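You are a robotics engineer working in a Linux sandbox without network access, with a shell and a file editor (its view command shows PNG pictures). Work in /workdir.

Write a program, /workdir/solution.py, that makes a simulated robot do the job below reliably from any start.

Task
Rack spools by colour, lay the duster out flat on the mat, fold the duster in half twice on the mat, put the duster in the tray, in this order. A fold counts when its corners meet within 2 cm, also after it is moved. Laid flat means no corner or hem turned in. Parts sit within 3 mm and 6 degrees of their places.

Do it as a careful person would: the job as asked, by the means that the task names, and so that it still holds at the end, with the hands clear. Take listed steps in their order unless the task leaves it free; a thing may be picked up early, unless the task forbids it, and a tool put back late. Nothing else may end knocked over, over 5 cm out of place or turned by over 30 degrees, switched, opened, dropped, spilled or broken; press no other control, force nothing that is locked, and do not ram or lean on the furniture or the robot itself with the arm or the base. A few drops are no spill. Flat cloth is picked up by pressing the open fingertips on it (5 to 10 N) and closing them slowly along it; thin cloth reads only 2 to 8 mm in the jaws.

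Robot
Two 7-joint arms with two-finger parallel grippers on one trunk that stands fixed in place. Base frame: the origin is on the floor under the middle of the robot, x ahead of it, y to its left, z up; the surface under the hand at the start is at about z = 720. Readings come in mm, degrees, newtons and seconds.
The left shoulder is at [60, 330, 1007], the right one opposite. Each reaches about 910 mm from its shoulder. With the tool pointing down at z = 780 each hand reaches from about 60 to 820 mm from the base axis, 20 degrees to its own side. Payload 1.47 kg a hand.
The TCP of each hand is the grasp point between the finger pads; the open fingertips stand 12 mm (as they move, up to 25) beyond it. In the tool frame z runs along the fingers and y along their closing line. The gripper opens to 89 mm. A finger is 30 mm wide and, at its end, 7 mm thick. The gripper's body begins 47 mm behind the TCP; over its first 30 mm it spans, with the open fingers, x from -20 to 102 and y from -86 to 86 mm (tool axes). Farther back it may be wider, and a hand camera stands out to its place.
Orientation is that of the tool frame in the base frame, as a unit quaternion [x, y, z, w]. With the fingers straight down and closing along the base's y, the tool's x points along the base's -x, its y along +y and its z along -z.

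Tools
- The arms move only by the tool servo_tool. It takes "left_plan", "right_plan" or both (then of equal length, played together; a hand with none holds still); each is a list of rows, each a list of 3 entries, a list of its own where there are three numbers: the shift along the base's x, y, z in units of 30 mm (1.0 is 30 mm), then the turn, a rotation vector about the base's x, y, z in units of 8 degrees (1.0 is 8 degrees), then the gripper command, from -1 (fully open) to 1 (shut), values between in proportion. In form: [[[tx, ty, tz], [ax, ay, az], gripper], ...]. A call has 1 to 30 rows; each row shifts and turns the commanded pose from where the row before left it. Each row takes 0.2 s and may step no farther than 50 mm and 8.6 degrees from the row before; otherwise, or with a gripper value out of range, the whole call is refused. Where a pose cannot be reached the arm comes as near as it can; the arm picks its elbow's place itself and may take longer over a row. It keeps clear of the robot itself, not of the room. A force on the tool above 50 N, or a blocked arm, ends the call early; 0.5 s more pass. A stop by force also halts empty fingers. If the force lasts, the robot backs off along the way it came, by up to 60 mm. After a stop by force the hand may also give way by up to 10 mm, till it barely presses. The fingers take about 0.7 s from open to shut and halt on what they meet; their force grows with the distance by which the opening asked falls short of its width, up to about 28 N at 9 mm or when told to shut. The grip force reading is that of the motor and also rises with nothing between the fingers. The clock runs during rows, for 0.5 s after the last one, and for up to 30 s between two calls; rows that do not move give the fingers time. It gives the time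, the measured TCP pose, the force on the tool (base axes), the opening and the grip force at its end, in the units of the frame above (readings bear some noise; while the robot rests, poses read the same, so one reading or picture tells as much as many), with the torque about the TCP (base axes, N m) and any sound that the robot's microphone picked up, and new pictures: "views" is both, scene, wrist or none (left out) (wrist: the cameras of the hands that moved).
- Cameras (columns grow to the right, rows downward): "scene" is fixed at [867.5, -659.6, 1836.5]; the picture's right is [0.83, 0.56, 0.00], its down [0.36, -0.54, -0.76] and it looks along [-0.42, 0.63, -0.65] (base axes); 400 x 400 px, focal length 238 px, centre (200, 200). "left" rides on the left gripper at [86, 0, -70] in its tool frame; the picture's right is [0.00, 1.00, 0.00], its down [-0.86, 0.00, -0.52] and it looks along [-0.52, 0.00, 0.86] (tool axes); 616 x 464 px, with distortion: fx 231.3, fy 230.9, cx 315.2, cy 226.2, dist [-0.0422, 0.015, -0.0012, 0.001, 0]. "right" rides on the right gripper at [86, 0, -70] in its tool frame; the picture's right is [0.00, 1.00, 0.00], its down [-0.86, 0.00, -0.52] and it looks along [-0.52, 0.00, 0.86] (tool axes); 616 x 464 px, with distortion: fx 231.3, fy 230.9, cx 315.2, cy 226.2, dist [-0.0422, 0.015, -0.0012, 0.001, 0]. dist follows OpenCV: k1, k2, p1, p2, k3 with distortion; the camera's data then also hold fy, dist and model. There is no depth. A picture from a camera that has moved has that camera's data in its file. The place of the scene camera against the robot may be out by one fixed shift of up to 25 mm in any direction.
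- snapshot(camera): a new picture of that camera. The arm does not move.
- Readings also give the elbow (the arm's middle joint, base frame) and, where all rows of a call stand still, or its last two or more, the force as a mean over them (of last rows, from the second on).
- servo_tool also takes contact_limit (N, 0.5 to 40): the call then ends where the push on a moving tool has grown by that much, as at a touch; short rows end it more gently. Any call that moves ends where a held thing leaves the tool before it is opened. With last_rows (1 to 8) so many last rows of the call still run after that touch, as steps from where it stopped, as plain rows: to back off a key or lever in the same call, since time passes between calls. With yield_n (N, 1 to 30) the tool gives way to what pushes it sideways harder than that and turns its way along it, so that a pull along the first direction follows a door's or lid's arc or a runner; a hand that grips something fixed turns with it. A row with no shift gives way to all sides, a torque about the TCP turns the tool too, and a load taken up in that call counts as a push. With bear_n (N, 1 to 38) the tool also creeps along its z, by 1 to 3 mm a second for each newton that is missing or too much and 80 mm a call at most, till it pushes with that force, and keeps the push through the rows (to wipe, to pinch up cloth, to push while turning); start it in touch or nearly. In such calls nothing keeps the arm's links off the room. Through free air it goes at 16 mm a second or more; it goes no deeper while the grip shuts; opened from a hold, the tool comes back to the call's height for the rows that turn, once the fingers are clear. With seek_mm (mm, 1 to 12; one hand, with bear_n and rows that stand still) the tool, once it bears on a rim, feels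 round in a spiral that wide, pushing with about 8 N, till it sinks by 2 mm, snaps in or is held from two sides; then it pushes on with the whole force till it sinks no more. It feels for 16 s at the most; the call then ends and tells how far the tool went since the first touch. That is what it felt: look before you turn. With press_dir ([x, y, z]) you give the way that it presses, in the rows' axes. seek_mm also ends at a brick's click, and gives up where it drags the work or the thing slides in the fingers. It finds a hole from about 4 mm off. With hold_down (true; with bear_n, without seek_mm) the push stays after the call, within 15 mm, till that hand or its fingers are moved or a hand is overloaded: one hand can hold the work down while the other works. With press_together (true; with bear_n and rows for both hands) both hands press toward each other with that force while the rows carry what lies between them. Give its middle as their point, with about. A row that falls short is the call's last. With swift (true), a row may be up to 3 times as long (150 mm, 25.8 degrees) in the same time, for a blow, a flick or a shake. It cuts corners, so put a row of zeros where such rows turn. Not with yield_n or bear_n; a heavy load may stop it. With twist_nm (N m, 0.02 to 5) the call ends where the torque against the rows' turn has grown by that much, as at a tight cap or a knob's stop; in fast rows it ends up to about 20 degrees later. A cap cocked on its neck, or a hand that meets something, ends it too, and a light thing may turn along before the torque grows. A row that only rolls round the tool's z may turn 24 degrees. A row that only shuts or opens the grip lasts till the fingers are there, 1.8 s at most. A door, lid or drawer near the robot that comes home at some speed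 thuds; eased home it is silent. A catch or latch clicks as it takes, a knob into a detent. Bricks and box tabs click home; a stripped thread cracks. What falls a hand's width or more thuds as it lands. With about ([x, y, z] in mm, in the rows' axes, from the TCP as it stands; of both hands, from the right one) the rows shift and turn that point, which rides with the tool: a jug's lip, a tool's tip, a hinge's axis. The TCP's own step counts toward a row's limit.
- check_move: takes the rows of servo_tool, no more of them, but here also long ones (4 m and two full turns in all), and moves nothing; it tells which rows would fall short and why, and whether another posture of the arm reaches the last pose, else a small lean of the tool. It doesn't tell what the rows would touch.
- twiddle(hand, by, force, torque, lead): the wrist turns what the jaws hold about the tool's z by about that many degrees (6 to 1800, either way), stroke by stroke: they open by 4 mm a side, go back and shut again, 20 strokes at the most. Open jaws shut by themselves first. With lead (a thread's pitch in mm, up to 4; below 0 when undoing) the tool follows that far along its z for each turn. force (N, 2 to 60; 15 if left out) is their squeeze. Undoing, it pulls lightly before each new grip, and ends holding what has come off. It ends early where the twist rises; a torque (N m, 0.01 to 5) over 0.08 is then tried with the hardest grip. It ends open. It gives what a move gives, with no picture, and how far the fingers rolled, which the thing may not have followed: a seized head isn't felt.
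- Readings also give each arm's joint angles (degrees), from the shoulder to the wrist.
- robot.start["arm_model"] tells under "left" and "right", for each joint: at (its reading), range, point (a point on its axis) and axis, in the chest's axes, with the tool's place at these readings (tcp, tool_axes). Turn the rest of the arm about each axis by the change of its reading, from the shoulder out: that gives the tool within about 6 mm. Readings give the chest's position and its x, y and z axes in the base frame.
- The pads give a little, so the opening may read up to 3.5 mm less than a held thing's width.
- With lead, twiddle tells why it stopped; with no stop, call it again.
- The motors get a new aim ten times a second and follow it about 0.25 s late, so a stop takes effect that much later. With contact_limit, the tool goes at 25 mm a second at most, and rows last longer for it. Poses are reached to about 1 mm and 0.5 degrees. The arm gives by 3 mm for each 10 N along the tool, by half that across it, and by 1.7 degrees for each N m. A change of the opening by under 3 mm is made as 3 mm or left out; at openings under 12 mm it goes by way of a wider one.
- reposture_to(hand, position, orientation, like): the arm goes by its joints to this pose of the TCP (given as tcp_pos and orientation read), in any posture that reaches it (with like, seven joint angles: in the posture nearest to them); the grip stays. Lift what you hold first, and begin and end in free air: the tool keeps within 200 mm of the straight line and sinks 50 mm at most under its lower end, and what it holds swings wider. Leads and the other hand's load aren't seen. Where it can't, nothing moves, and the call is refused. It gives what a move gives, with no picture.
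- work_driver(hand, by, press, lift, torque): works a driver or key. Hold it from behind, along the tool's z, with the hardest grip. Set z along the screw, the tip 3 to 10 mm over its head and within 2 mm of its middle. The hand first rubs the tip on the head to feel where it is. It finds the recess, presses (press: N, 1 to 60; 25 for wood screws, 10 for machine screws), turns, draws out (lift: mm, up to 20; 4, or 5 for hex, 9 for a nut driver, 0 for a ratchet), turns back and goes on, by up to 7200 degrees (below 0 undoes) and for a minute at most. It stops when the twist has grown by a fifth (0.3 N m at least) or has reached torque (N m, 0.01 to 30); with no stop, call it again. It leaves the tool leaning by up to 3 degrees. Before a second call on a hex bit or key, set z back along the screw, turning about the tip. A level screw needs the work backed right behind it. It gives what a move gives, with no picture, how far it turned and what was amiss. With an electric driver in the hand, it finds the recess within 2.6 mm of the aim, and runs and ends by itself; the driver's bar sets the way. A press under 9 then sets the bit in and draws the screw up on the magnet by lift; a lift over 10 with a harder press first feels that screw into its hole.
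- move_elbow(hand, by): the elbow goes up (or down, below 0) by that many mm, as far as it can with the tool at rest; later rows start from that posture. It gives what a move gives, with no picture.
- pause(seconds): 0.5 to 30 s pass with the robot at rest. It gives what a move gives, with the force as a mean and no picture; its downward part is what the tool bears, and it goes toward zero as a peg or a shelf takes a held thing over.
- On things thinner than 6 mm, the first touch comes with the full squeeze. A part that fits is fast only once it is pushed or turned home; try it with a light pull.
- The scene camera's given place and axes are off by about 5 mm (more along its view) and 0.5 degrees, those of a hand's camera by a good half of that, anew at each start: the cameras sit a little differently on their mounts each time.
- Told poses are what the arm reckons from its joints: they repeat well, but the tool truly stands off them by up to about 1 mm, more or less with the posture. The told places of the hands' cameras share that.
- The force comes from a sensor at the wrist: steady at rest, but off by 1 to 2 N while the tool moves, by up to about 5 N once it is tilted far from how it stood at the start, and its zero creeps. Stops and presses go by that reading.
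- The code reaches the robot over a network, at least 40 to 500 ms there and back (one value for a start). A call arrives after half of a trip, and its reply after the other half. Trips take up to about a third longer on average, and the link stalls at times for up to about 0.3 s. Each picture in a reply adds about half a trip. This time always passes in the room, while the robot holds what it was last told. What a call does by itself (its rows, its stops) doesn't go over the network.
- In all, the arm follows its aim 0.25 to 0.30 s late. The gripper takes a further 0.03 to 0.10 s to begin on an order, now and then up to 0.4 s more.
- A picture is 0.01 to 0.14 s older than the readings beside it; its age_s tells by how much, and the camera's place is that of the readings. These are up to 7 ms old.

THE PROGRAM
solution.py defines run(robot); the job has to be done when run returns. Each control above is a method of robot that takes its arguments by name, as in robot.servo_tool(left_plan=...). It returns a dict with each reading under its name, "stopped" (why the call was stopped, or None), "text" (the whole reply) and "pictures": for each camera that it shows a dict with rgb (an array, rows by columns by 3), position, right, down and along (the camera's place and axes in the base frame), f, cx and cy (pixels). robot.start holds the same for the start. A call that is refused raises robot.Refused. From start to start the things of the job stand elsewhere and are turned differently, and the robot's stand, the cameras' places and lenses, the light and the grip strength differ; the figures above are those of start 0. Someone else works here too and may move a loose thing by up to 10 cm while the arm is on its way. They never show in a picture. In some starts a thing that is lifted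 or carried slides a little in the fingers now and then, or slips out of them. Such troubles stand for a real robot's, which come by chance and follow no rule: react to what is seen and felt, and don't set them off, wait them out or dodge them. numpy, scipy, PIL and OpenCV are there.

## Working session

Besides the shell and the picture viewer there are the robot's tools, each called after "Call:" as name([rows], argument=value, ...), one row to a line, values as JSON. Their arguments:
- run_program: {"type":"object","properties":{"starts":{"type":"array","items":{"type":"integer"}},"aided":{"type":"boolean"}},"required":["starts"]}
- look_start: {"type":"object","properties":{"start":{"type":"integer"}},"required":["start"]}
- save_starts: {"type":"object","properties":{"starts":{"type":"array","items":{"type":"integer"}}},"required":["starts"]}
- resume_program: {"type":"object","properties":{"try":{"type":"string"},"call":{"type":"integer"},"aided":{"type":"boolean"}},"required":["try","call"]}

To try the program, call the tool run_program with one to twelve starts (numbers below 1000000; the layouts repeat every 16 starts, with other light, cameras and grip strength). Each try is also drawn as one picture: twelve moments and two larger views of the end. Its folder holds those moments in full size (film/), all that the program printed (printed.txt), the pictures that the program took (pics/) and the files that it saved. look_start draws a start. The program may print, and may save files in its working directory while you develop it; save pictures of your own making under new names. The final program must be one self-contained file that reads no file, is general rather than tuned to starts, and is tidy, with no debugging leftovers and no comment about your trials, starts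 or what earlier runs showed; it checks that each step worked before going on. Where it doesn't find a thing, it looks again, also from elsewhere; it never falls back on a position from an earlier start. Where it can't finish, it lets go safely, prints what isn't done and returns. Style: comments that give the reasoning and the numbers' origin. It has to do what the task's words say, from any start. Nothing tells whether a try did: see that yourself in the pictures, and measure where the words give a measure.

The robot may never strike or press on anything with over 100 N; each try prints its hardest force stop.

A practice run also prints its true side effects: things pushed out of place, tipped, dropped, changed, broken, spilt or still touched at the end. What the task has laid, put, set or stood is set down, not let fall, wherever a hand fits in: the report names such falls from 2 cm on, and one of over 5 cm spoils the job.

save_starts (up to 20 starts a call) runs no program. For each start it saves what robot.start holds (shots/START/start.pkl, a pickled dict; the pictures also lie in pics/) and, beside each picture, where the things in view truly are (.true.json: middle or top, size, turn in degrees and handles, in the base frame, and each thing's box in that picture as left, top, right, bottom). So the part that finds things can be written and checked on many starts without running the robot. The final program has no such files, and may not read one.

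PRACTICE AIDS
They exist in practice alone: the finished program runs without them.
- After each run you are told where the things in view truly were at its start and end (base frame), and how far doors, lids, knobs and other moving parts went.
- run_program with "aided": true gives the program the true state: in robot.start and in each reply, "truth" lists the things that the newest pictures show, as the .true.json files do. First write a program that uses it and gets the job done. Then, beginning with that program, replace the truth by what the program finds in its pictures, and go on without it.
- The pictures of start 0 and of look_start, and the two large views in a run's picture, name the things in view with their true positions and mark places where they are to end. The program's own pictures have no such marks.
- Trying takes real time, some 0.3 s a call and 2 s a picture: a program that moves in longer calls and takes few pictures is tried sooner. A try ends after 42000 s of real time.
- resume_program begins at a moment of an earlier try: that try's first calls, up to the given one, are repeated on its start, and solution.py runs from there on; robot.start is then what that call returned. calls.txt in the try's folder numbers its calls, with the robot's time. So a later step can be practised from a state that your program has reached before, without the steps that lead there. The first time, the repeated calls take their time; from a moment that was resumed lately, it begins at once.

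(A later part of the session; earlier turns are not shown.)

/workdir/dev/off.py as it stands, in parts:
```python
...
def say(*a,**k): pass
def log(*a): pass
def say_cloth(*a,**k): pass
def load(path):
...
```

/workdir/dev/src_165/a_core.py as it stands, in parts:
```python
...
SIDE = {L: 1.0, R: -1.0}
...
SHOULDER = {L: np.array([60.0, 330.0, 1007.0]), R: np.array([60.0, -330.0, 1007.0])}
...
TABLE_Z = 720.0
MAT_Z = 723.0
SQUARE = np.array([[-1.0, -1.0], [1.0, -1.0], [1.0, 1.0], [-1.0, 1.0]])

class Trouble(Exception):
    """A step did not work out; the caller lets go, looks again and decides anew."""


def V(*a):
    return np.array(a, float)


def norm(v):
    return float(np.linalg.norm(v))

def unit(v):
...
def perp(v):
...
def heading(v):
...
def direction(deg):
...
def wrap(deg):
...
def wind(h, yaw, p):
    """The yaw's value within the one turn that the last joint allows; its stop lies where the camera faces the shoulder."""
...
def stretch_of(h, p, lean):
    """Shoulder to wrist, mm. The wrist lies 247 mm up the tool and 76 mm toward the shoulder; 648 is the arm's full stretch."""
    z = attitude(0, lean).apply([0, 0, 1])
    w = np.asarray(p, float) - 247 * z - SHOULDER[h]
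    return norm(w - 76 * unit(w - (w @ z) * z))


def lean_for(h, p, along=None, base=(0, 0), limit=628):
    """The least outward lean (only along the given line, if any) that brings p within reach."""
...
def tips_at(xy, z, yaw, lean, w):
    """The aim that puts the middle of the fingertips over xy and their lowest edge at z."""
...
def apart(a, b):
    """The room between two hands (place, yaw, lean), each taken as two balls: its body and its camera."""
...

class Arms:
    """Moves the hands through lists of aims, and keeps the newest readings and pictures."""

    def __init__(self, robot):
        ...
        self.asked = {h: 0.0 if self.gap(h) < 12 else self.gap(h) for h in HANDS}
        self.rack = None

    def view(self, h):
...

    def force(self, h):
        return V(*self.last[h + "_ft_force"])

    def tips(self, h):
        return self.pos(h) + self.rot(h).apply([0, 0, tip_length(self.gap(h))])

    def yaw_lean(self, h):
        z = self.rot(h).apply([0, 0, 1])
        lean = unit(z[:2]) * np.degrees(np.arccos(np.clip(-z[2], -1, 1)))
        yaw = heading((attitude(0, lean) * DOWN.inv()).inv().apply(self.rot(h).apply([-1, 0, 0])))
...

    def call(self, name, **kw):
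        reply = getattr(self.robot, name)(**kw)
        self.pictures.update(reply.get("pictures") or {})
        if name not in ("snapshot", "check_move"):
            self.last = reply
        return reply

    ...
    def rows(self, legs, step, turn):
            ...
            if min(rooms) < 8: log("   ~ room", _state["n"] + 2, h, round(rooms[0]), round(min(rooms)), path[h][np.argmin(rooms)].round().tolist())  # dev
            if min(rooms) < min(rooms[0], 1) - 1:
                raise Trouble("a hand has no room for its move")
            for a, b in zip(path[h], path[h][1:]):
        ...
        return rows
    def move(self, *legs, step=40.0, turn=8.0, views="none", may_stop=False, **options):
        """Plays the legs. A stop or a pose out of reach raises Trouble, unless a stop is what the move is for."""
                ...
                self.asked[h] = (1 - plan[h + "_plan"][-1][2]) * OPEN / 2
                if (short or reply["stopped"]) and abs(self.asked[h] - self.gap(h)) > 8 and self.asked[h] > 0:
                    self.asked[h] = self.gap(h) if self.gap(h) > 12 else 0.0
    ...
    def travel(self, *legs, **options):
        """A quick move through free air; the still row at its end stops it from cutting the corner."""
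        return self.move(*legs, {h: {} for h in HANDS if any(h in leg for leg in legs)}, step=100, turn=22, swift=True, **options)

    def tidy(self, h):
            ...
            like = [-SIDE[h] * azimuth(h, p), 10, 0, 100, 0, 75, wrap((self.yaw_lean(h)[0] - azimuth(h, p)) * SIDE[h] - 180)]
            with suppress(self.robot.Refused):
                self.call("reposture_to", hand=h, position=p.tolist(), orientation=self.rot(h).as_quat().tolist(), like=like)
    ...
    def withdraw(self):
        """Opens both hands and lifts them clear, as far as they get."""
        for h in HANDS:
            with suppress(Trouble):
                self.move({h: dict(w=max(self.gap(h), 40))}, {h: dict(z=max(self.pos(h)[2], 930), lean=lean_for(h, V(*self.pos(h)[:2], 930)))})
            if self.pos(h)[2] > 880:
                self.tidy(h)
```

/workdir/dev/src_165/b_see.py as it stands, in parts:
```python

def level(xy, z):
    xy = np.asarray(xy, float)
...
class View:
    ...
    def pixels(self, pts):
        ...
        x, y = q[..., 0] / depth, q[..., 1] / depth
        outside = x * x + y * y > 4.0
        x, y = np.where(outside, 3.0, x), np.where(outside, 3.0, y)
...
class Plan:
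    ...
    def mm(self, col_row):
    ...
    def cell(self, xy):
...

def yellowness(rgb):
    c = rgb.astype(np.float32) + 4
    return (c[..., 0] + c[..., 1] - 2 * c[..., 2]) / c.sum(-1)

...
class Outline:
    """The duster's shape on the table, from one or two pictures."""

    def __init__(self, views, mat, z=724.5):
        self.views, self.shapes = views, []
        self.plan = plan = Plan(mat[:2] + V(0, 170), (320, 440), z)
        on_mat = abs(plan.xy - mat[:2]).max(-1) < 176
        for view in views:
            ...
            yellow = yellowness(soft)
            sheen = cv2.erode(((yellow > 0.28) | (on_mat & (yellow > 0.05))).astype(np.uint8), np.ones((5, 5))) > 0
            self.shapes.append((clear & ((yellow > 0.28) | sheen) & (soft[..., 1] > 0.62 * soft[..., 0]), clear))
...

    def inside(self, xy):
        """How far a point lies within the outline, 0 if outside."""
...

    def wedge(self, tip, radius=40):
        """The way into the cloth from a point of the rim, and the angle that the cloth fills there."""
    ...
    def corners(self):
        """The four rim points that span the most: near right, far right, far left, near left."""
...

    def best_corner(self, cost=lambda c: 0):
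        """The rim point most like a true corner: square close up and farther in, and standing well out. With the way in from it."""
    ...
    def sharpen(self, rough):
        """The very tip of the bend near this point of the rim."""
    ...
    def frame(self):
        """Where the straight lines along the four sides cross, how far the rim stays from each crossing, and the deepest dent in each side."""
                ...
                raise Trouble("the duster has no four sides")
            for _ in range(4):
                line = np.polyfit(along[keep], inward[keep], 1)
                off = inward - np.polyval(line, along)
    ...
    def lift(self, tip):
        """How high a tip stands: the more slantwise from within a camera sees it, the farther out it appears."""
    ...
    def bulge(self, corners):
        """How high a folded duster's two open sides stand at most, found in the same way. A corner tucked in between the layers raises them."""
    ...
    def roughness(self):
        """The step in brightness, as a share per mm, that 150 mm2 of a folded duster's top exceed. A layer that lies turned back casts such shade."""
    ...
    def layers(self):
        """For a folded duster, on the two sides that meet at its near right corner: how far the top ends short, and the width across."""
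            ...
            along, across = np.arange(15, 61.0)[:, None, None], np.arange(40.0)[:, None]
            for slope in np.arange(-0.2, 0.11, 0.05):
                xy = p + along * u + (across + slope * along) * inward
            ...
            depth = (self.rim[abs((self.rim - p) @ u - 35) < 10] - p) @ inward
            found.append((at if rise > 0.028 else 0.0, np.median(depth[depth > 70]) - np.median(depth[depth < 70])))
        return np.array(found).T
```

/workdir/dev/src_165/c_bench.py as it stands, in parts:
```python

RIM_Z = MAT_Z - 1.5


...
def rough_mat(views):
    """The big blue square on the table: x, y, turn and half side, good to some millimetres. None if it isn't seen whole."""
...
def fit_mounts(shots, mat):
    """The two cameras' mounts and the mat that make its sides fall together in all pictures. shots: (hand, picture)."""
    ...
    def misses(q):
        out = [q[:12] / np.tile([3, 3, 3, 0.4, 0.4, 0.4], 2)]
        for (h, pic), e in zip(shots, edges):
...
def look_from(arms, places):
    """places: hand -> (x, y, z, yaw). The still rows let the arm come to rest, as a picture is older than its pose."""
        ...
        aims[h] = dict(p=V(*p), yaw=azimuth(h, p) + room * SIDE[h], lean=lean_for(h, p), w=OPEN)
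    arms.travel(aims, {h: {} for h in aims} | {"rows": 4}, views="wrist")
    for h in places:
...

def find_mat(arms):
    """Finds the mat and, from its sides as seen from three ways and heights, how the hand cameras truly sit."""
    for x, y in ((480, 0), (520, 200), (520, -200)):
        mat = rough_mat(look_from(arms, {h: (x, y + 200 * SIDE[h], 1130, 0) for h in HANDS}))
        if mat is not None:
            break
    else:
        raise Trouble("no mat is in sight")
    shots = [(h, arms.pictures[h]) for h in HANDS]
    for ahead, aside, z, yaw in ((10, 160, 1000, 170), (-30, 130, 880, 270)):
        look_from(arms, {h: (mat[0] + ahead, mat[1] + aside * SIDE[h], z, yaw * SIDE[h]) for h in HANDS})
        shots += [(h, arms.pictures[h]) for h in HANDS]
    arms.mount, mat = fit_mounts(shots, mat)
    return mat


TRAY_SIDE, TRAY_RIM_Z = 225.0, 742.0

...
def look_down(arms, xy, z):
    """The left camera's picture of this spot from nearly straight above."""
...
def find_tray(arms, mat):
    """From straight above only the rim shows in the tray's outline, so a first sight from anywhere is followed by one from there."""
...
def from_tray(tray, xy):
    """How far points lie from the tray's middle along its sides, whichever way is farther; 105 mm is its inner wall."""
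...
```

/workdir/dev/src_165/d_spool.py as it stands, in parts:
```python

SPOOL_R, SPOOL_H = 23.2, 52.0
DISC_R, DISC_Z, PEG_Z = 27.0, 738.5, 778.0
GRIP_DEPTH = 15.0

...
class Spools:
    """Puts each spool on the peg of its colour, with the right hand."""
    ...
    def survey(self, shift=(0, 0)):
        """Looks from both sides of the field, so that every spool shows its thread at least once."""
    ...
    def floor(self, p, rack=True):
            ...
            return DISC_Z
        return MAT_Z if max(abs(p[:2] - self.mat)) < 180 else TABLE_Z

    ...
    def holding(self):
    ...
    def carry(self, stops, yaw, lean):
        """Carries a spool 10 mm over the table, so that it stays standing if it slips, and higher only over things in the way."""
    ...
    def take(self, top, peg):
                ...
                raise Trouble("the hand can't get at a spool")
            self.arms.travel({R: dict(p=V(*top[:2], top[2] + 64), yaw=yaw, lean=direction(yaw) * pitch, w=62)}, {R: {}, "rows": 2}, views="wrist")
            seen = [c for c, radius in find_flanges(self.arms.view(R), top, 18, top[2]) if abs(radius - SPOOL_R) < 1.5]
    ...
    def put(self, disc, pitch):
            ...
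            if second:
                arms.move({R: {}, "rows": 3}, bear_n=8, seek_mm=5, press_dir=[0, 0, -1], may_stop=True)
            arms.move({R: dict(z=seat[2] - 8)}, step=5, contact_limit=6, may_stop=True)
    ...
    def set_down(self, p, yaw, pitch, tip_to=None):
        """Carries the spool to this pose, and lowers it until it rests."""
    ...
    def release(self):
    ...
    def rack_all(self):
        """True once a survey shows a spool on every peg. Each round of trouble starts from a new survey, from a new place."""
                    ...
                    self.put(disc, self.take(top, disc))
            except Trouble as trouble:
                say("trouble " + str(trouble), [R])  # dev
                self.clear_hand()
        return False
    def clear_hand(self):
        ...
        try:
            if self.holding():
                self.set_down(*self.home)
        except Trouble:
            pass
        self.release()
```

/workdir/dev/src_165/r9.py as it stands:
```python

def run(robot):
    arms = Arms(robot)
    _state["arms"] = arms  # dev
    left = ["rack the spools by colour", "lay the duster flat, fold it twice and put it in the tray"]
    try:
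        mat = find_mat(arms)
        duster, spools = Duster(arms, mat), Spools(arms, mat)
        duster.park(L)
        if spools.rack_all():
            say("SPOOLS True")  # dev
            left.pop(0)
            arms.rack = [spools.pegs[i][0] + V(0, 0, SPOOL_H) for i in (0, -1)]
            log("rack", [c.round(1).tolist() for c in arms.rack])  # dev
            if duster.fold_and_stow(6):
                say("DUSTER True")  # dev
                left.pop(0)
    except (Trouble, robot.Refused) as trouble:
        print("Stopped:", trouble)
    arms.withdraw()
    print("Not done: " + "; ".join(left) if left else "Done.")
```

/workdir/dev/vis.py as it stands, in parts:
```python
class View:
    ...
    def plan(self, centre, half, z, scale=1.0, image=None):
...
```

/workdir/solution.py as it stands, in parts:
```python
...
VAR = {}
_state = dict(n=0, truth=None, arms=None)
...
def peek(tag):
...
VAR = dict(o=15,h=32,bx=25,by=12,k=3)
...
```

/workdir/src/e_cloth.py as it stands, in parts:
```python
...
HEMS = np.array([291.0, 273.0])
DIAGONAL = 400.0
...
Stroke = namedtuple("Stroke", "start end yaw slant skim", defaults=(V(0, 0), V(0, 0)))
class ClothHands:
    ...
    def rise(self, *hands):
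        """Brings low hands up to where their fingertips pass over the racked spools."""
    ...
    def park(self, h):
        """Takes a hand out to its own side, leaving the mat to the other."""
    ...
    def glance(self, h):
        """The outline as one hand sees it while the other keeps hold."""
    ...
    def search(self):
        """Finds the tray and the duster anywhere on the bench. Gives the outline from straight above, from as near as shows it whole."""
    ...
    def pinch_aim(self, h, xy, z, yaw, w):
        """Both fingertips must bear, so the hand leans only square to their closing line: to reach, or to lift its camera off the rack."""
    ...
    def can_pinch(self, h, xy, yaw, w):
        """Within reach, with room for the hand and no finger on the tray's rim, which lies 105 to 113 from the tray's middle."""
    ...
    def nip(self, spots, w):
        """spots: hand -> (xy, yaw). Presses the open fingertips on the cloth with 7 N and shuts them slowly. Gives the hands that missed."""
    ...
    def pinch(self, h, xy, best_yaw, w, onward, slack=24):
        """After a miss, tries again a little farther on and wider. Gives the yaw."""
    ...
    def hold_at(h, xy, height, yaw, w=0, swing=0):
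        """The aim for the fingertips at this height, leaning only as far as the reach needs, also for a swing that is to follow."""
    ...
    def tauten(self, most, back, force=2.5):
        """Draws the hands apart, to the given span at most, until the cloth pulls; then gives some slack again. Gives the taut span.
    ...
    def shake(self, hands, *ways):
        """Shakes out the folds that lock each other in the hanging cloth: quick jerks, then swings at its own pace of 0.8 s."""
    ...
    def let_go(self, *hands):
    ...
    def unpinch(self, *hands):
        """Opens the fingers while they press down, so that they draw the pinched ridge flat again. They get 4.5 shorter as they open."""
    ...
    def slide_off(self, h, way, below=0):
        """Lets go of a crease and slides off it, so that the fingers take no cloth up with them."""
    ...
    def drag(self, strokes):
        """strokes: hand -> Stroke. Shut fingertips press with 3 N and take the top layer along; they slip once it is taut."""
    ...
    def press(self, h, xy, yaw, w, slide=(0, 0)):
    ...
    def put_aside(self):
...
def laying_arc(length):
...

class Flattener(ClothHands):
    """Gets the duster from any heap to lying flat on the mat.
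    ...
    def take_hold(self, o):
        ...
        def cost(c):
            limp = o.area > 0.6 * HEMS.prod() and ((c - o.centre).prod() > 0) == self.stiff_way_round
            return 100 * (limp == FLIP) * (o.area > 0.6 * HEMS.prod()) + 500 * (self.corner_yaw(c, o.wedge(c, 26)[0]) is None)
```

```bash
cd /workdir && python3 - <<'E'
s=open('src/e_cloth.py').read()
s=s[:s.index('            return 100 * (limp == FLIP)')]
s+='''            return 100 * limp + 500 * (self.corner_yaw(c, o.wedge(c, 26)[0]) is None)

        tip, inward = o.best_corner(cost)
        say(f"corner {tip.round()} out {heading(-inward):.0f}")  # dev
        if not self.folded and self.corner_yaw(tip, inward) is not None:
            self.take_tip(L, *self.draw_out(tip, inward))
            return True
        tip = o.corners()[0]
        inward = unit(o.centre - tip)
        self.pinch(L, tip + inward * 50 if self.folded else o.centre, heading(inward), 56, inward * 8, 180)
        self.folded = False
        return False

    def trail(self):
        """Hangs the duster from the left hand and trails it over the mat. Gives the far tip, which then is a corner, and the way in."""
        arms, mat = self.arms, self.mat
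        hang = V(470, mat[1] + 20)
        self.carry({L: dict(d=V(0, 0, 48)), "step": 20}, {L: self.hold_at(L, arms.tips(L)[:2] * 0.6 + hang * 0.4, 300, arms.yaw_lean(L)[0])},
                   {L: self.hold_at(L, hang, DIAGONAL + 30, 270, swing=V(70, -70))})
        self.shake([L], V(1, 0), V(0, 1))
        start = mat + V(-70, -100)
        self.carry(*[{L: self.hold_at(L, start + V(0, run), height, 270)} for run, height in [(0, DIAGONAL)] + laying_arc(350)], step=30)
        o, held = self.glance(R), arms.tips(L)[:2]
        say_cloth("trail", o)  # dev
        tip = max(o.polygon, key=lambda c: norm(c - held) - 0.3 * max(o.wedge(c, 25)[1], 100))
        say(f"tip {tip.round()} angle {o.wedge(tip)[1]:.0f} length {norm(tip - held):.0f}")  # dev
        return tip, o.wedge(tip)[0]

    def lay_triangle(self, least):
        """Draws the two held corners apart. If they span this much they are opposite ones, and the duster is laid down apex away."""
        arms, mat = self.arms, self.mat
        span = norm((arms.tips(L) - arms.tips(R))[:2]) + 10

        def both(x, height, swing=0):
            return {h: self.hold_at(h, mat + V(x, 35 + SIDE[h] * (span - 25) / 2), height, 270 if h == L else -90, swing=swing) for h in HANDS}

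        self.carry({h: dict(d=V(0, -SIDE[h] * 7, 40)) for h in HANDS} | {"step": 20}, both(min(520 - mat[0], 0), 250, V(60, 0)), step=30)
        most, force = DIAGONAL, 2.5
        for _ in range(2):
            span = self.tauten(most, 25, force)
            say(f"span {span:.0f}")  # dev
            self.shake(HANDS, V(1, 0))
            if span > least:
                # Limp corners crumple into the pinch and so span less.
                self.stiff_way_round = span > DIAGONAL - 17
                far = min(80, 680 - mat[0])
                self.carry(both(far + 40, 260), *[both(far - run, height) for run, height in laying_arc(DIAGONAL / 2 - 5)], step=30)
                return True
            # A corner that is merely wrapped a little yields to a harder pull, kept too short to draw it out of the jaws.
            if span > least - 16:
                most, force = span + 17, 5
        return False

    def double(self, o):
        """Works from grip to grip until the duster lies as a triangle, with the right hand still on its right corner."""
        tries, swapped = 2 * self.take_hold(o), False
        # The pinches take up about 20 of the diagonal; a creased duster never gets there, so less is asked each time.
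        least = DIAGONAL - 22
        for _ in range(8):
            self.park(R)
            tip, inward = self.trail()
            # A short trail means that the left hand isn't at a corner; it then changes over to the one that it has found.
            if not tries or norm(tip - self.arms.tips(L)[:2]) < (205 if swapped else 300):
                self.let_go(L)
                self.park(R)
                self.take_tip(L, tip, inward)
                tries, swapped = 2, True
                continue
            self.pinch(R, tip + inward * 22, heading(-inward), 56, inward * 8)
            if self.lay_triangle(least):
                self.let_go(L)
                return
            self.let_go(R)
            tries, swapped, least = tries - 1, False, least - 8
        raise Trouble("the duster stays bunched")

    def take_apex(self):
        """Two corners lie at the triangle's apex: swings the upper one to the left, with the right hand giving way, and pinches it."""
        first = self.glance(L)
        say_cloth("triangle", first)  # dev
        apex = first.rim[np.argmax(first.rim[:, 0])]
        hem = unit(apex - first.rim[np.argmax(first.rim[:, 1])])
        spot, clear = apex - hem * 70 - perp(hem) * 45, 0
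        for k, run in enumerate((60, 40, 40)):
            start = spot + perp(hem) * clear
            self.carry({R: dict(d=V(*perp(hem) * (run - 25), 0), yaw=-58)}, step=10)
            self.drag({L: Stroke(start, start + perp(hem) * run, 180)})
            o = self.glance(L)
            tip = o.sharpen(o.rim[np.argmax(o.rim @ (perp(hem) + 0.5 * hem))])
            clear = np.linalg.norm(first.rim - tip, axis=1).min()
            say(f"advance {clear:.0f} {o.wedge(tip, 26)[1]:.0f}")  # dev
            # A finger's width beyond the old outline, the pinch meets this layer alone.
            if clear > 30 - 10 * k:
                self.carry({R: dict(yaw=-80)})
                self.take_across(o, tip)
                return
        raise Trouble("the upper corner does not come free")

    def take_far_corners(self, o):
        right, left = o.tips()[1:3]
        self.park(L)
        self.take_tip(R, right, o.wedge(right)[0])
        self.take_across(o, left)

    def spread(self):
        """Lifts the duster by the two neighbouring corners that the hands hold, and lays it out away from the robot.

        It lands short of the mat and is drawn onto it: the mat's edge catches any corner that is turned under, and turns it out.
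        """
        arms, mat = self.arms, self.mat
        grip, edge = arms.tips(R)[:2], (arms.tips(L) - arms.tips(R))[:2]
        span, turn = norm(edge) - 10, 93 - heading(edge)
        yaw = {h: arms.yaw_lean(h)[0] for h in HANDS}

        def both(xy, height, turned, hanging):
            """The hands tilt as the cloth comes to hang, so that it doesn't kink at the jaws; the right wrist keeps 215 from the trunk."""
            across = direction(93 - turn * (1 - turned))
            at = {R: xy, L: xy + across * span}
            room = np.degrees(np.arcsin(np.clip((xy[0] - 215) / (WRIST + 26), 0, 1)))
            base = {R: -perp(across) * min(60 * hanging, room), L: -across * 45 * hanging}
            yaws = {R: yaw[R] + turn * turned, L: yaw[L] + turn * turned - 45 * hanging}
            z = {R: MAT_Z + height, L: MAT_Z + height - 25 * hanging}
            return {h: tips_at(at[h], z[h], yaws[h], lean_for(h, V(*at[h], z[h] + 26), base=base[h]), 0) for h in HANDS}

        draw = np.clip(mat[0] - 385, 0, 130)
        hang, start = V(510, mat[1] - 100), mat + V(-157 - draw, -100)
        self.carry(both(grip, 60, 0, 0.1) | {"step": 20}, both((grip + hang) / 2, 200, 0.5, 0.6), both(hang, 320, 1, 1), step=30)
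        span = self.tauten(280, 10) - 10
        self.shake(HANDS, V(1, 0))
        peek("hanging")  # dev
        self.carry(both(start, 290, 1, 1), rest(HANDS, 4))
        legs = []
        for run, height in ((0, 262), (22, 225), (80, 190), (150, 155), (215, 112), (215 + draw, 112), (265 + draw, 62), (295 + draw, 15)):
            # The left pinch sits 15 farther from its tip than the right one, and so has less far to go.
            up = height / 270
            legs.append(both(start + V(run, 0), height, 1, up) | {L: both(start + V(run - 15 * (1 - up), 0), max(height, 20), 1, up)[L]})
        self.carry(*legs, step=30)
        ends = {h: (arms.tips(h)[:2], yaw[h] + turn) for h in HANDS}
        self.carry({h: self.pinch_aim(h, xy, MAT_Z + 3, a, 0) if self.can_pinch(h, xy, a, 0) else self.hold_at(h, xy, 3, a)
                    for h, (xy, a) in ends.items()}, step=9)
        peek("laid")  # dev
        self.unpinch(L, R)

    def stroke(self, corner, tip, inward, shift, depth=10, under=False):
        """The stroke that takes a corner's tip by this shift, as an entry for drag. It stays on the mat and off the rack.

        Where the tip may curl under, the fingers land moving inward, which rolls it out, and iron it at the end.
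        """
        h, start = R if corner < 2 else L, tip + inward * (depth + 4 * under)
        end = self.mat + np.clip(start + shift - inward * 10 * under - self.mat, (-170, -160), 168)
        return {h: Stroke(start, end, wind(h, heading(inward) + (90 if corner % 2 else -90), start), inward * under)}

    def bend_back(self, h, tip, inward):
        """A standing tip springs up again if it is only pressed. Clamps it, peels its corner up and so bends the tip the other way."""
        arms = self.arms
        turn = wrap(-90 * SIDE[h] - heading(inward))

        def at(run, height, part, w=0):
            xy, yaw = tip + inward * run, 180 * SIDE[h] - turn * (1 - part)
            lean = lean_for(h, V(*xy, MAT_Z + height + 26), direction(yaw), direction(heading(inward) + turn * part) * 68 * part, 634)
            return {h: tips_at(xy + direction(yaw) * np.clip(lean @ direction(yaw), -7, 7), MAT_Z + height, yaw, lean, w)}

        arms.travel(at(0, 85, 0, 36))
        arms.move(at(0, 25, 0, 36))
        arms.move(at(0, 3.2, 0, 36), at(0, 3.2, 0) | {"rows": 4}, rest([h], 3), step=8)
        say("clamp", [h])  # dev
        if arms.gap(h) > 0.6:
            peel = [at(120 * (1 - np.cos(np.radians(a))), 3 + 105 * np.sin(np.radians(a)), a / 90) for a in range(15, 91, 15)]
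            arms.move(*peel, rest([h], 2), *peel[-2::-1], at(-4, 14, 0), step=15, turn=6, may_stop=True)
        arms.move({h: dict(w=30)}, rest([h]), {h: dict(d=V(0, 0, 90))}, may_stop=True)

    def smooth(self):
        """Looks and works on the corners by turns until the duster lies flat on the mat. Gives how it then lies."""
        stroked, faults, bends, turns = [], [], [0] * 4, [0] * 4
        # The left hand's pinch leaves its corner curled under.
        curled, just_turned = {2}, 2
        for k in range(16):
            o = self.survey()
            say_cloth(f"LOOK smooth {k}", o)  # dev
            if o.area < 0.55 * HEMS.prod():
                break
            lie = Lie(o, self.mat)
            say(f"sides {(np.tile(lie.hems, 2) - lie.lack).round()} dent {lie.dents.round()} gaps {lie.gaps.round()} lifts {lie.lifts.round()} angles {np.round(lie.angles)} skew 0 off {lie.off.round()} fault {lie.fault:.1f}")  # dev
            # A turned corner or hem shows as 12 or more; 5 makes for the best folds, and 8 will do if strokes get no further.
            if lie.on_mat and lie.fault < np.clip(3.5 + 0.5 * k, 5, 8):
                return lie
            faults.append(lie.fault)
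            if k > 8 and min(faults[-6:]) > 0.8 * min(faults[:-6]):
                break
            standing = [i for i in lie.standing if bends[i] < 2]
            if just_turned is None and standing and lie.fault < 20:
                i = max(standing, key=lambda i: lie.lifts[i])
                bends[i] += 1
                say(f"pair bend{i}")  # dev
                self.bend_back(R if i < 2 else L, lie.tips[i], lie.inward(i))
            elif just_turned is None and lie.blunt:
                just_turned = i = lie.blunt[k % len(lie.blunt)]
                if turns[i] > 1:
                    break
                self.turn_out(lie, i, lie.lifts[i] > 9 and not turns[i])
                turns[i] += 1
                curled.add(i)
            else:
                # Opposite corners are stroked together, so that the cloth is stretched and not just shifted.
                moves = lie.stretch()
                need = np.linalg.norm(moves, axis=1) + 500 * (np.arange(4) == just_turned)
                pair = max(((0, 2), (1, 3)), key=lambda p: need[list(p)].sum() * (0.5 if [p] == stroked[-1:] else 1))
                astray = norm(lie.off) > 45 or (not lie.on_mat and lie.fault < 8)
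                if astray and just_turned is None and set(stroked[-2:]) != {(0, 3), (1, 2)}:
                    # Cloth can only be pulled, so it goes to its place by the leading corners first.
                    pair = next(p for p in ((0, 3), (1, 2))[::1 if lie.off[0] < 0 else -1] if [p] != stroked[-1:])
                    moves = lie.home - lie.tips
                stroked.append(pair)
                say("pair " + "".join(f"{i}" + "un" * (i in curled) for i in pair))  # dev
                # Every other time a pleated corner is taken at its very tip, lest the fingers pin the pleat.
                depths = 10 - 7 * (lie.gaps > 12) * (stroked.count(pair) % 2 == 0)
                first, second = (self.stroke(i, lie.tips[i], o.wedge(lie.tips[i], 26)[0], moves[i], depths[i], i in curled) for i in pair)
                self.drag(first | second)
                just_turned = None
        raise Trouble("the duster does not come flat")

    def turn_out(self, lie, i, on_top):
        """A flap that lies on top is brushed outward. One underneath clings to the mat, and unrolls if the cloth over it is drawn inward."""
        inward, gap = lie.inward(i), lie.gaps[i]
        say(f"pair {'sweep' if on_top else 'roll'}{i}")  # dev
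        if on_top:
            self.drag(self.stroke(i, lie.tips[i], inward, -inward * min(1.6 * gap, 100), min(0.7 * gap, 45)))
        else:
            self.drag(self.stroke(i, lie.frame[i] + inward * gap, inward, inward * np.clip(2 * gap + 5, 32, 70), 25))

    def lay_flat(self):
        """A duster that came out nearly open is lifted once more by its far corners; otherwise it all begins from one corner."""
        o = self.search()
        relay, self.worth_relaying = self.worth_relaying and o.area > 0.8 * HEMS.prod(), False
        if relay:
            say("* relay")  # dev
            self.take_far_corners(o)
        else:
            self.double(o)
            self.take_apex()
            self.worth_relaying = self.stiff_way_round
        self.spread()
        return self.smooth()


class Lie:
    """How an open duster's outline differs from that of the flat rectangle at its place on the mat."""

    def __init__(self, o, mat):
        (self.frame, self.gaps, self.dents), self.tips = o.frame(), o.tips()
        self.lifts, self.angles = V(*map(o.lift, self.tips)), V(*[o.wedge(tip, 16)[1] for tip in self.tips])
        q = self.frame
        sides = np.linalg.norm(q - np.roll(q, -1, 0), axis=1)
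        self.hems = HEMS if sides[0] + sides[2] > sides[1] + sides[3] else HEMS[::-1]
        self.lack = np.tile(self.hems, 2) - sides
        skew = abs(norm(q[2] - q[0]) - norm(q[3] - q[1]))
        # The worst flaw, in mm by which a hem is out of place. Blur rounds a true corner by 2, and a tip may curl up by 7 without harm.
        self.fault = max(self.dents.max(), self.gaps.max() - 2, self.lack.max() / 2, self.lifts.max() - 7, skew / 2.4)

        # Its place is toward the mat's left side, which leaves the right hand room beside the rack.
        self.home = mat + V(0, 160 - self.hems[1] / 2) + SQUARE * (self.hems / 2 + 2)
        self.off = self.home.mean(0) - o.centre
        self.on_mat = abs(q - mat).max() < MAT_HALF - 2 and q[:, 1].min() > mat[1] - 150

        # The rectangle's turn that fits the tips best.
        model = SQUARE * self.hems
        along = unit(V(np.sum(model * self.tips), np.sum(model[:, ::-1] * (-1, 1) * self.tips)))
        self.axes = np.array([along, perp(along)])

        # Close up a square corner measures 100 to 115 degrees; the end of a fold measures 135 or more.
        nearly = o.area > 0.92 * HEMS.prod()
        self.standing = list(np.flatnonzero(nearly & (self.lifts + self.gaps / 2 > 12) & (self.lifts > 7) & (self.gaps < 20)))
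        self.blunt = list(np.flatnonzero((self.gaps > 12) & (self.angles > (118 if nearly else 150))))

    def inward(self, i):
        return -unit(SQUARE[i] @ self.axes)

    def stretch(self):
        """The outward shifts that take the tips to the rectangle's corners, and 4 beyond for what the fingers slip."""
        reached = SQUARE * ((self.tips - self.tips.mean(0)) @ self.axes.T)
        return (np.maximum(self.hems / 2 + 4 - reached, 0) * SQUARE) @ self.axes


class Duster(Flattener):
    """Folds the flat duster twice and puts it in the tray. The packet ends with its four free corners near right."""

    def __init__(self, arms, mat):
        super().__init__(arms, mat)
        self.hems = HEMS

    def take_middles(self, q):
        """Pinches the middles of the side hems, half a finger's width in. A miss may have dragged the hem, so that hand looks again."""
        missed, across = HANDS, perp(unit(q[1] - q[0] + q[2] - q[3]))
        for k in range(3):
            spots = {}
            for h in missed:
                if k:
                    self.let_go(h)
                near, far = (self.glance(h).corners() if k else q)[[3, 2] if h == L else [0, 1]]
                xy = (near + far) / 2 - across * SIDE[h] * 14
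                spots[h] = xy, wind(h, heading(across * SIDE[h]), xy)
            missed = self.nip(spots, round(self.hems[0] / 6) + 5 * k)
            if not missed:
                return
        raise Trouble("the fingers do not catch a hem")

    def fold_once(self, lie):
        """Lifts the duster by its middle line, so that the halves hang side by side with their hems level, and lays it down crease away.

        The left hand keeps hold of the crease. Gives the near right and near left corners.
        """
        arms, self.hems = self.arms, lie.hems
        self.take_middles(lie.frame)
        self.folded, self.worth_relaying = True, False
        half = self.hems[0] / 2 + 2.5
        span = norm((arms.tips(L) - arms.tips(R))[:2])
        # The crease goes no farther out than lets the left hand reach its right end, 750 from the shoulder.
        aside = SHOULDER[L][1] - self.mat[1] - 33 + span / 2
        crease = np.clip(SHOULDER[L][0] + np.sqrt(max(750 ** 2 - aside ** 2, 0)) - self.mat[0], -10, 29)
        # The hems land 76 short of their place, but on the table, and so are dragged straight.
        start = max(crease - half - 76, -222)

        def both(run, height):
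            return {h: self.hold_at(h, self.mat + V(start + run, 33 + SIDE[h] * span / 2), height, 90 * SIDE[h]) for h in HANDS}

        self.carry({h: dict(d=V(0, 0, 50)) for h in HANDS}, {h: self.hold_at(h, arms.tips(h)[:2], half + 5, arms.yaw_lean(h)[0]) for h in HANDS},
                   both(0, half + 5), rest(HANDS, 5), step=20)
        self.carry(*[both((half - 23) * np.sin(a) + 25 * a, 8 + (half - 23) * np.cos(a)) for a in np.radians(range(15, 91, 15))],
                   both(crease - start, 8) | {"step": 15}, step=20)
        peek("fold 1 held")  # dev
        self.slide_off(R, V(1, 0))

        # If the corners meet, the outline is half the duster with square near corners. Two layers show some mm wider than one.
        o = self.glance(R)
        say_cloth("fold 1", o)  # dev
        near = o.rim[o.rim[:, 0] < o.rim[:, 0].min() + 95]
        (edge, right), left = near.min(0), near[:, 1].max()
        notch = max(np.linalg.norm(near - (edge, y), axis=1).min() for y in (right, left))
        depth = np.ptp(o.rim[abs(o.rim[:, 1] - right - 45) < 15, 0])
        say(f"width {left - right:.0f} depth {depth:.0f} right {notch:.0f}")  # dev
        if notch > 12 or abs(left - right - 6 - self.hems[1]) > 9 or abs(depth - 2 - half) > 8:
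            raise Trouble("the first fold is askew")
        return o.corners()[[0, 3]]

    def fold_again(self, right, left):
        """Turns the left half over like a page: the crease's left end swings round its middle to its right end. Gives the packet's middle.

        The swing goes low, 25 degrees over the mat on the robot's side, so the crease stays taut and drives both layers ahead of it.
        """
        arms = self.arms
        v = unit(left - right)
        u = -perp(v)
        grip, yaw = arms.tips(L)[:2], arms.yaw_lean(L)[0]
        radius = (grip - (left + right) / 2) @ v + 1.5
        # A hand that leans out to reach carries the pinch a quarter mm beyond its aim for each degree.
        beyond = 0.5 - 0.25 * norm(lean_for(L, V(*grip - 2 * radius * v, MAT_Z + 34)))
        turn, (flat, steep) = [], direction(25)
        for deg in range(15, 181, 15):
            c, s = direction(deg)
            xy = grip + v * radius * (c - 1) + u * (beyond * deg / 180 - radius * s * flat)
            turn.append({L: self.hold_at(L, xy, 8 + radius * s * steep, yaw + deg)})
        self.park(R)
        self.carry(*turn, step=20, turn=6)
        peek("packet turned")  # dev
        self.slide_off(L, u, 2)

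        # The lower corners haven't moved, so whatever now sticks out beyond them is an upper one that went too far.
        o = Outline([look_down(arms, right + (u + v) * 70, 950)], self.mat, MAT_Z + 4)
        past = ((right - o.rim[np.linalg.norm(o.rim - o.corners()[0], axis=1) < 40]) @ np.c_[u, v]).max(0)
        say(f"* past {past.round()}")  # dev
        if norm(past.clip(0)) > 14:
            raise Trouble("the second fold is askew")
        return o.centre

    def inspect(self, xy):
        """Looks at the packet about this spot from above and at a slant. Gives its outline, how far its top layer ends short, and its flaw.

        The inner corners are hidden, so the flaw is the worst of all signs of a stray corner: in mm beyond what a packet shows whose
        corners lie within about 13 mm. At a flaw of 4 they may be the full 20 apart.
        """
        o = Outline([look_down(self.arms, xy, 950)], self.mat, MAT_Z + 4)
        if norm(o.centre - xy) > 45:
            o = Outline([look_down(self.arms, o.centre, 950)], self.mat, MAT_Z + 4)
        say_cloth(f"packet {o.area / (HEMS.prod() / 4):.2f}", o)  # dev
        if not 0.86 < o.area / (HEMS.prod() / 4) < 1.14:
            raise Trouble("the duster is not folded in four")
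        (short, size), q = o.layers(), o.corners()
        over = size - self.hems[::-1] / 2
        both = Outline(o.views + look_from(self.arms, {L: (*(q[0] + unit(o.centre - q[0]) * 130), 880, 225)}), self.mat, MAT_Z + 1.5)
        say(f"layers {short} over {over.round(1)} high {both.lift(q[0]):.0f}")  # dev
        say(f"* b{both.bulge(q):.0f} r{1000 * o.roughness():.0f}")  # dev
        return o, short, max(norm(short) - 8.5, abs(over[0] - 1.5) - 6, over[1] - 7, both.lift(q[0]) - 11.5, both.bulge(q) - 12,
                             1000 * o.roughness() - 15)

    def even(self, o, short):
        """Strokes the packet's top layer out to the corners below it, and irons its tip."""
        q = o.corners()
        u, v = unit(q[1] - q[0]), unit(q[3] - q[0])
        shift = -(short[0] + 2) * v - short[1] * u
        start = q[0] - shift + (u + v) * 24
        self.drag({L: Stroke(start, start + shift, wind(L, heading(u + v) + 90, start), skim=-(u + v) * 18)})

    def carry_to_tray(self, o):
        """Takes the packet by its closed corner, where all layers hang together, and draws it low into the tray. Gives where it then lies."""
        arms, q = self.arms, o.corners()
        u, v, way = (unit(c - q[0]) for c in q[[1, 3, 2]])
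        spot = q[2] - way * 5
        arms.travel({L: self.hold_at(L, spot + way * 20, 150, wind(L, heading(-way), spot), 50)})
        # The pinch would draw the top layer in, so the right hand holds it; well away from its tip, which could hook on a finger.
        self.press(R, q[0] + u * 66 + v * 30, wind(R, heading(v), q[0]), 56, -v * 7)
        yaw = self.pinch(L, spot, heading(-way), 50, -way * 3, 12)
        self.rise(R)
        peek('packet pinched')  # dev
        # Place in the tray's axes, height and roll. The roll keeps the jaws in line with the cloth that trails over the rim; the
        # last two stops draw the free corners off the rim and leave the packet, 145 wide, in the middle of the 210.
        axes = np.array([direction(self.tray[2]), direction(self.tray[2] + 90)])
        route = [(self.tray[:2] + V(x, y) @ axes, height, roll)
                 for x, y, height, roll in ((-30, -130, 40, 35), (15, 30, 40, 35), (25, 76, 16, 14), (66, 62, 5, 0))]
        route = [(spot + way * 25, 35, 10)] + [stop for stop in route[:2] if stop[0][1] > spot[1] + 30] + route[2:]
        try:
            self.carry(*[{L: tips_at(xy, MAT_Z + height, yaw, lean_for(L, V(*xy, 750 + height), base=perp(way) * roll, limit=634), 0)}
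                         for xy, height, roll in route], step=10)
        except Trouble:
            xy = arms.tips(L)[:2] - way * 80
            self.let_go(L)
            return xy
        peek('packet carried')  # dev
        self.let_go(L)
        self.press(L, route[-1][0] - way * 10, yaw, 0)
        return self.tray[:2]

    def stow(self, xy, allowed):
        """Returns once the packet is seen wholly within the tray's walls with no more than the allowed flaw."""
        strokes = 2
        for _ in range(7):
            self.rise(L)
            self.park(R)
            self.tray = find_tray(self.arms, self.mat)
            o, short, flaw = self.inspect(xy)
            xy, stowed = o.centre, from_tray(self.tray, o.rim).max() < 108
            say(f"stowed {stowed}")  # dev
            # Only the mat holds the lower layers against a stroke; in the tray the whole packet would slide.
            if norm(short) > 8.5 and strokes and not stowed:
                strokes -= 1
                self.even(o, short)
            elif flaw > (allowed if stowed else 3):
                raise Trouble("the corners do not meet")
            elif stowed:
                return
            else:
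                xy, strokes = self.carry_to_tray(o), 2
        raise Trouble("the duster does not go into the tray")

    def fold_and_stow(self, attempts=16):
        """True once the duster is seen folded in the tray. After any trouble it starts anew from how the duster then lies."""
        for attempt in range(attempts):
            try:
                lie = self.lay_flat()
                say("FLAT")  # dev
                # Each attempt leaves creases behind, so later ones may come nearer to the 20 mm that the job allows.
                self.stow(self.fold_again(*self.fold_once(lie)), min(attempt / 4, 3))
                return True
            except SETBACKS as trouble:
                say("TROUBLE " + str(trouble), HANDS)  # dev
                if not isinstance(trouble, Trouble): log(__import__("traceback").format_exc())  # dev
                print("Starting the duster over:", trouble)
                self.put_aside()
        return False
'''
# Lie goes before Flattener
a=s.index('class Lie:'); b=s.index('class Duster(Flattener)')
lie=s[a:b]; s=s[:a]+s[b:]
s=s.replace('class Flattener(ClothHands):',lie+'class Flattener(ClothHands):')
open('src/e_cloth.py','w').write(s)

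c=open('src/a_core.py').read()
c='''"""Racks the spools by colour, lays the duster flat on the mat, folds it in half twice and puts it in the tray.

All things are found with the hand cameras, which are first calibrated on the mat's sides. The cameras give no depth, but all lies at
known heights over the table, so pictures are redrawn as seen from straight above and measured there. Each step ends with a look or
a reading that tells whether it worked; if it didn't, the hands let go low down and the work goes on from what a new look shows.

Lengths are in mm and angles in degrees, in the base frame. The sizes of the things are as measured in the pictures.
"""
'''+c
c=c.replace('''MAT_Z = 723.0
SQUARE''','''MAT_Z, MAT_HALF = 723.0, 180.0
# From the TCP up the tool to the wrist's joints, by the arm's model.
WRIST = 247.0
# The order of any four corners: near right, far right, far left, near left.
SQUARE''')
c=c.replace('''looks again and decides anew."""
''','''looks again and decides anew."""


# Besides Trouble: what a fit raises where a picture holds too little of the shape that it is to measure.
SETBACKS = (Trouble, ValueError, IndexError, TypeError, cv2.error)


# ---------------------------------------------------------------- Geometry and the arms
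''')
c=c.replace('''def V(*a):''','''def V(*a):''')
c=c.replace('"""Shoulder to wrist, mm. The wrist lies 247 mm up the tool and 76 mm toward the shoulder; 648 is the arm\'s full stretch."""','"""From the shoulder to the forearm\'s end, which lies 76 to the shoulder\'s side of the wrist. 648 is the arm\'s full stretch."""')
c=c.replace('- 247 * z','- WRIST * z')
c=c.replace('''class Arms:
''','''def rest(hands, rows=1):
    """A leg in which these hands stand still."""
    return {h: {} for h in hands} | {"rows": rows}


class Arms:
''')
c=c.replace('''        reply = getattr(self.robot, name)(**kw)
''','''        try:
            reply = getattr(self.robot, name)(**kw)
        except self.robot.Refused as refusal:
            raise Trouble(f"a move was refused: {refusal}") from refusal
''')
c=c.replace('''        if name not in ("snapshot", "check_move"):
            self.last = reply
''','''        if name in ("snapshot", "check_move"): return reply  # dev
        self.last = reply
''')
c=c.replace('with suppress(self.robot.Refused):','with suppress(Trouble):')
c=c.replace('''    def force(self, h):
        return V(*self.last[h + "_ft_force"])

''','')
c=c.replace('''    def yaw_lean(self, h):
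''','''    def yaw_lean(self, h):
        """The inverse of attitude; the last joint's reading tells how the yaw is wound."""
''')
c=c.replace('''        self.rack = None
''','''        # The tops of the two end spools, once all are racked.
        self.rack = None
''')
c=c.replace('return self.move(*legs, {h: {} for h in HANDS if any(h in leg for leg in legs)}, step=100','return self.move(*legs, rest(h for h in HANDS if any(h in leg for leg in legs)), step=100')
c=c.replace('''            if min(rooms) < min(rooms[0], 1) - 1:
''','''            # A hand that starts out too near to something may still move away from it.
            if min(rooms) < min(rooms[0], 1) - 1:
''')
c=c.replace('''                if (short or reply["stopped"]) and''','''                # A stop also halts the fingers.
                if (short or reply["stopped"]) and''')
open('src/a_core.py','w').write(c)

b=open('src/b_see.py').read()
b=b.replace('''def level(xy, z):''','''# ---------------------------------------------------------------- Pictures

def level(xy, z):''',1)
b=b.replace('''        outside = x * x''','''        # The lens model folds back far outside the picture, so such points are sent off it for good.
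        outside = x * x''')
b=b.replace('''def yellowness(rgb):
''','''def yellowness(rgb):
    """A share of the brightness, so that it holds in light and shade: about 0.5 on the duster, 0.1 on the table, below 0 on the mat."""
''')
b=b.replace('''    """The duster's shape on the table, from one or two pictures."""

    def __init__(self, views, mat, z=724.5):''','''    """The duster's shape on the table: where all the pictures that show the spot agree on cloth."""

    def __init__(self, views, mat, z=MAT_Z + 1.5):''')
b=b.replace('.max(-1) < 176','.max(-1) < MAT_HALF - 4')
b=b.replace('''            sheen = cv2''','''            # Ridges shine almost white, which still stands out on the mat. The test for green keeps out the red tray.
            sheen = cv2''')
a=b.index('    def inside(self'); e=b.index('    def wedge(')
b=b[:a]+b[e:]
b=b.replace('def best_corner(self, cost=lambda c: 0):','def best_corner(self, cost):')
b=b.replace('''            for _ in range(4):
                line''','''            # Flaws only ever take cloth away from a hem, so the line is fitted to the outer 60 % of it.
            for _ in range(4):
                line''')
b=b.replace('''            for slope in np.arange(-0.2''','''            # The top layer's hem shades the layer below: a rise in brightness going inward, along a line nearly parallel to the side.
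            for slope in np.arange(-0.2''')
b=b.replace('''            found.append((at if rise > 0.028''','''            # The weave alone makes steps of up to 2.8 %.
            found.append((at if rise > 0.028''')
open('src/b_see.py','w').write(b)

t=open('src/c_bench.py').read()
t=t.replace('''RIM_Z = MAT_Z - 1.5
''','''# ---------------------------------------------------------------- The mat and the tray

# The mat's outline is its top edge from within and its bottom edge from without; half way serves for both.
RIM_Z = MAT_Z - 1.5
''',1)
t=t.replace('''        out = [q[:12] / np''','''        # The mounts are known to about 3 mm and 0.4 degrees.
        out = [q[:12] / np''')
t=t.replace('{h: {} for h in aims} | {"rows": 4}','rest(aims, 4)')
a=t.index('def find_mat'); e=t.index('TRAY_SIDE, TRAY_RIM_Z')
t=t[:a]+'''def find_mat(arms):
    """Finds the mat and, from its sides as seen from three ways and heights, how the hand cameras truly sit."""
    for x, y in ((480, 0), (520, 200), (520, -200), (450, 80)):
        with suppress(*SETBACKS):
            mat = rough_mat(look_from(arms, {h: (x, y + 200 * SIDE[h], 1130, 0) for h in HANDS}))
            if mat is None:
                continue
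            shots = [(h, arms.pictures[h]) for h in HANDS]
            for ahead, aside, z, yaw in ((10, 160, 1000, 170), (-30, 130, 880, 270)):
                look_from(arms, {h: (mat[0] + ahead, mat[1] + aside * SIDE[h], z, yaw * SIDE[h]) for h in HANDS})
                shots += [(h, arms.pictures[h]) for h in HANDS]
            arms.mount, mat = fit_mounts(shots, mat)
            return mat
    raise Trouble("the mat is not in sight")


'''+t[e:]
open('src/c_bench.py','w').write(t)

d=open('src/d_spool.py').read()
d=d.replace('''SPOOL_R, SPOOL_H = 23.2, 52.0
DISC_R, DISC_Z, PEG_Z = 27.0, 738.5, 778.0
GRIP_DEPTH''','''# ---------------------------------------------------------------- The spools

SPOOL_R, SPOOL_H = 23.2, 52.0
# Each peg stands on a disc of its colour: the disc's radius and height, and the height of the peg's top.
DISC_R, DISC_Z, PEG_Z = 27.0, 738.5, 778.0
# How far below a spool's top the TCP goes; the pads then span the upper flange and the thread.
GRIP_DEPTH''')
d=d.replace('< 180 else TABLE_Z','< MAT_HALF else TABLE_Z')
d=d.replace('{R: {}, "rows": 2}','rest([R], 2)').replace('{R: {}, "rows": 3}','rest([R], 3)').replace('{R: {}}','rest([R])')
d=d.replace('''            except Trouble as trouble:
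                say("trouble " + str(trouble), [R])  # dev
''','''            except SETBACKS as trouble:
                say("trouble " + str(trouble), [R])  # dev
                print("Looking at the spools again:", trouble)
''')
d=d.replace('''        try:
            if self.holding():
                self.set_down(*self.home)
        except Trouble:
            pass
        self.release()''','''        with suppress(Trouble):
            if self.holding():
                self.set_down(*self.home)
        with suppress(Trouble):
            self.release()''')
open('src/d_spool.py','w').write(d)

open('src/r9.py','w').write('''

def run(robot):
    arms = Arms(robot)
    _state["arms"] = arms  # dev
    to_do = ["rack the spools by colour", "lay the duster flat, fold it twice and put it in the tray"]
    try:
        mat = find_mat(arms)
        duster, spools = Duster(arms, mat), Spools(arms, mat)
        duster.park(L)
        # The steps have their order, so the duster is left alone unless the spools are all racked.
        if spools.rack_all():
            say("SPOOLS True")  # dev
            to_do.pop(0)
            arms.rack = [spools.pegs[i][0] + V(0, 0, SPOOL_H) for i in (0, -1)]
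            log("rack", [c.round(1).tolist() for c in arms.rack])  # dev
            if duster.fold_and_stow():
                say("DUSTER True")  # dev
                to_do.pop(0)
    except SETBACKS as trouble:
        print("Stopped:", trouble)
    arms.withdraw()
    print("Not done: " + "; ".join(to_do) if to_do else "Done.")
''')
E
cat > fin.sh <<'E'
#!/bin/bash
cd /workdir/src; cat a_core.py b_see.py c_bench.py d_spool.py e_cloth.py r9.py | grep -v '# dev$' > ../solution.py; cd ..; python3 -m py_compile solution.py && echo built final; python3 -m pyflakes solution.py 2>/dev/null; wc -l solution.py; grep -nE '\b(say|log|peek|say_cloth|VAR|truth)\(' solution.py | grep -v np.log; awk 'length>150{print FILENAME": "FNR": "length}' solution.py
E
chmod +x fin.sh; ./fin.sh; grep -n "\.force(\|\.inside(" solution.py; python3 - <<'E'
exec(open('/workdir/dev/off.py').read())
import re
# offline check of the rewritten measures against the logged ones
for s,n in ((167,131),(171,139),(173,161)):
    d=f'/workdir/runs/160_start{s}'; T=open(d+'/log.txt').read(); mat=V(*eval(re.search(r'calibration (\[.*?\])',T).group(1))[12:14])
    vs=[load(f'{d}/p{k:03d}_{c}.png') for k in (n-1,n) for c in HANDS]
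    o=Outline(vs,mat); lie=Lie(o,mat); print(round(lie.fault,1),lie.gaps.round(),lie.standing,lie.blunt,lie.on_mat,lie.stretch().round().tolist(),lie.inward(0).round(2))
    print(re.search(rf'\[{n} [^\n]*sides[^\n]*',T).group(0)[-130:])
    y=yellowness(cv2.GaussianBlur(o.plan.draw(vs[0])[0],(0,0),1)); print('yellow',np.median(y[o.mask>0]).round(2), y[tuple(o.plan.cell(mat+V(-205,0)).astype(int)[::-1])].round(2))
E
```

```text
built final
1728 solution.py
solution.py: 664: 156
solution.py: 709: 155
solution.py: 775: 153
solution.py: 957: 154
29.3 [31.  7. 19.  7.] [] [] True [[-36.0, -32.0], [36.0, -30.0], [9.0, 36.0], [-9.0, 26.0]] [0.67 0.75]
t [18.  8. 12. 17.] gaps [31.  7. 19.  7.] lifts [25. -0.  0.  8.] angles [130.  91. 118. 113.] skew 29 off [ -9. -12.] fault 29.5
yellow 0.49 0.0
4.5 [3. 3. 2. 2.] [] [] True [[-6.0, -3.0], [11.0, -8.0], [4.0, 5.0], [-9.0, 6.0]] [0.67 0.75]
291.] dent [1. 1. 1. 1.] gaps [3. 3. 2. 2.] lifts [-1. -1. -1.  1.] angles [115. 131. 109. 121.] skew 11 off [-10.   6.] fault 4.4
yellow 0.46 0.0
14.2 [2. 3. 0. 5.] [np.int64(3)] [] True [[-6.0, -0.0], [14.0, -16.0], [1.0, 8.0], [-9.0, 7.0]] [0.68 0.73]
 dent [ 4. 11.  1.  3.] gaps [2. 3. 1. 5.] lifts [-1.  5. -0. 11.] angles [103. 120. 109. 111.] skew 20 off [-12.  -6.] fault 14.2
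yellow 0.5 0.0
```

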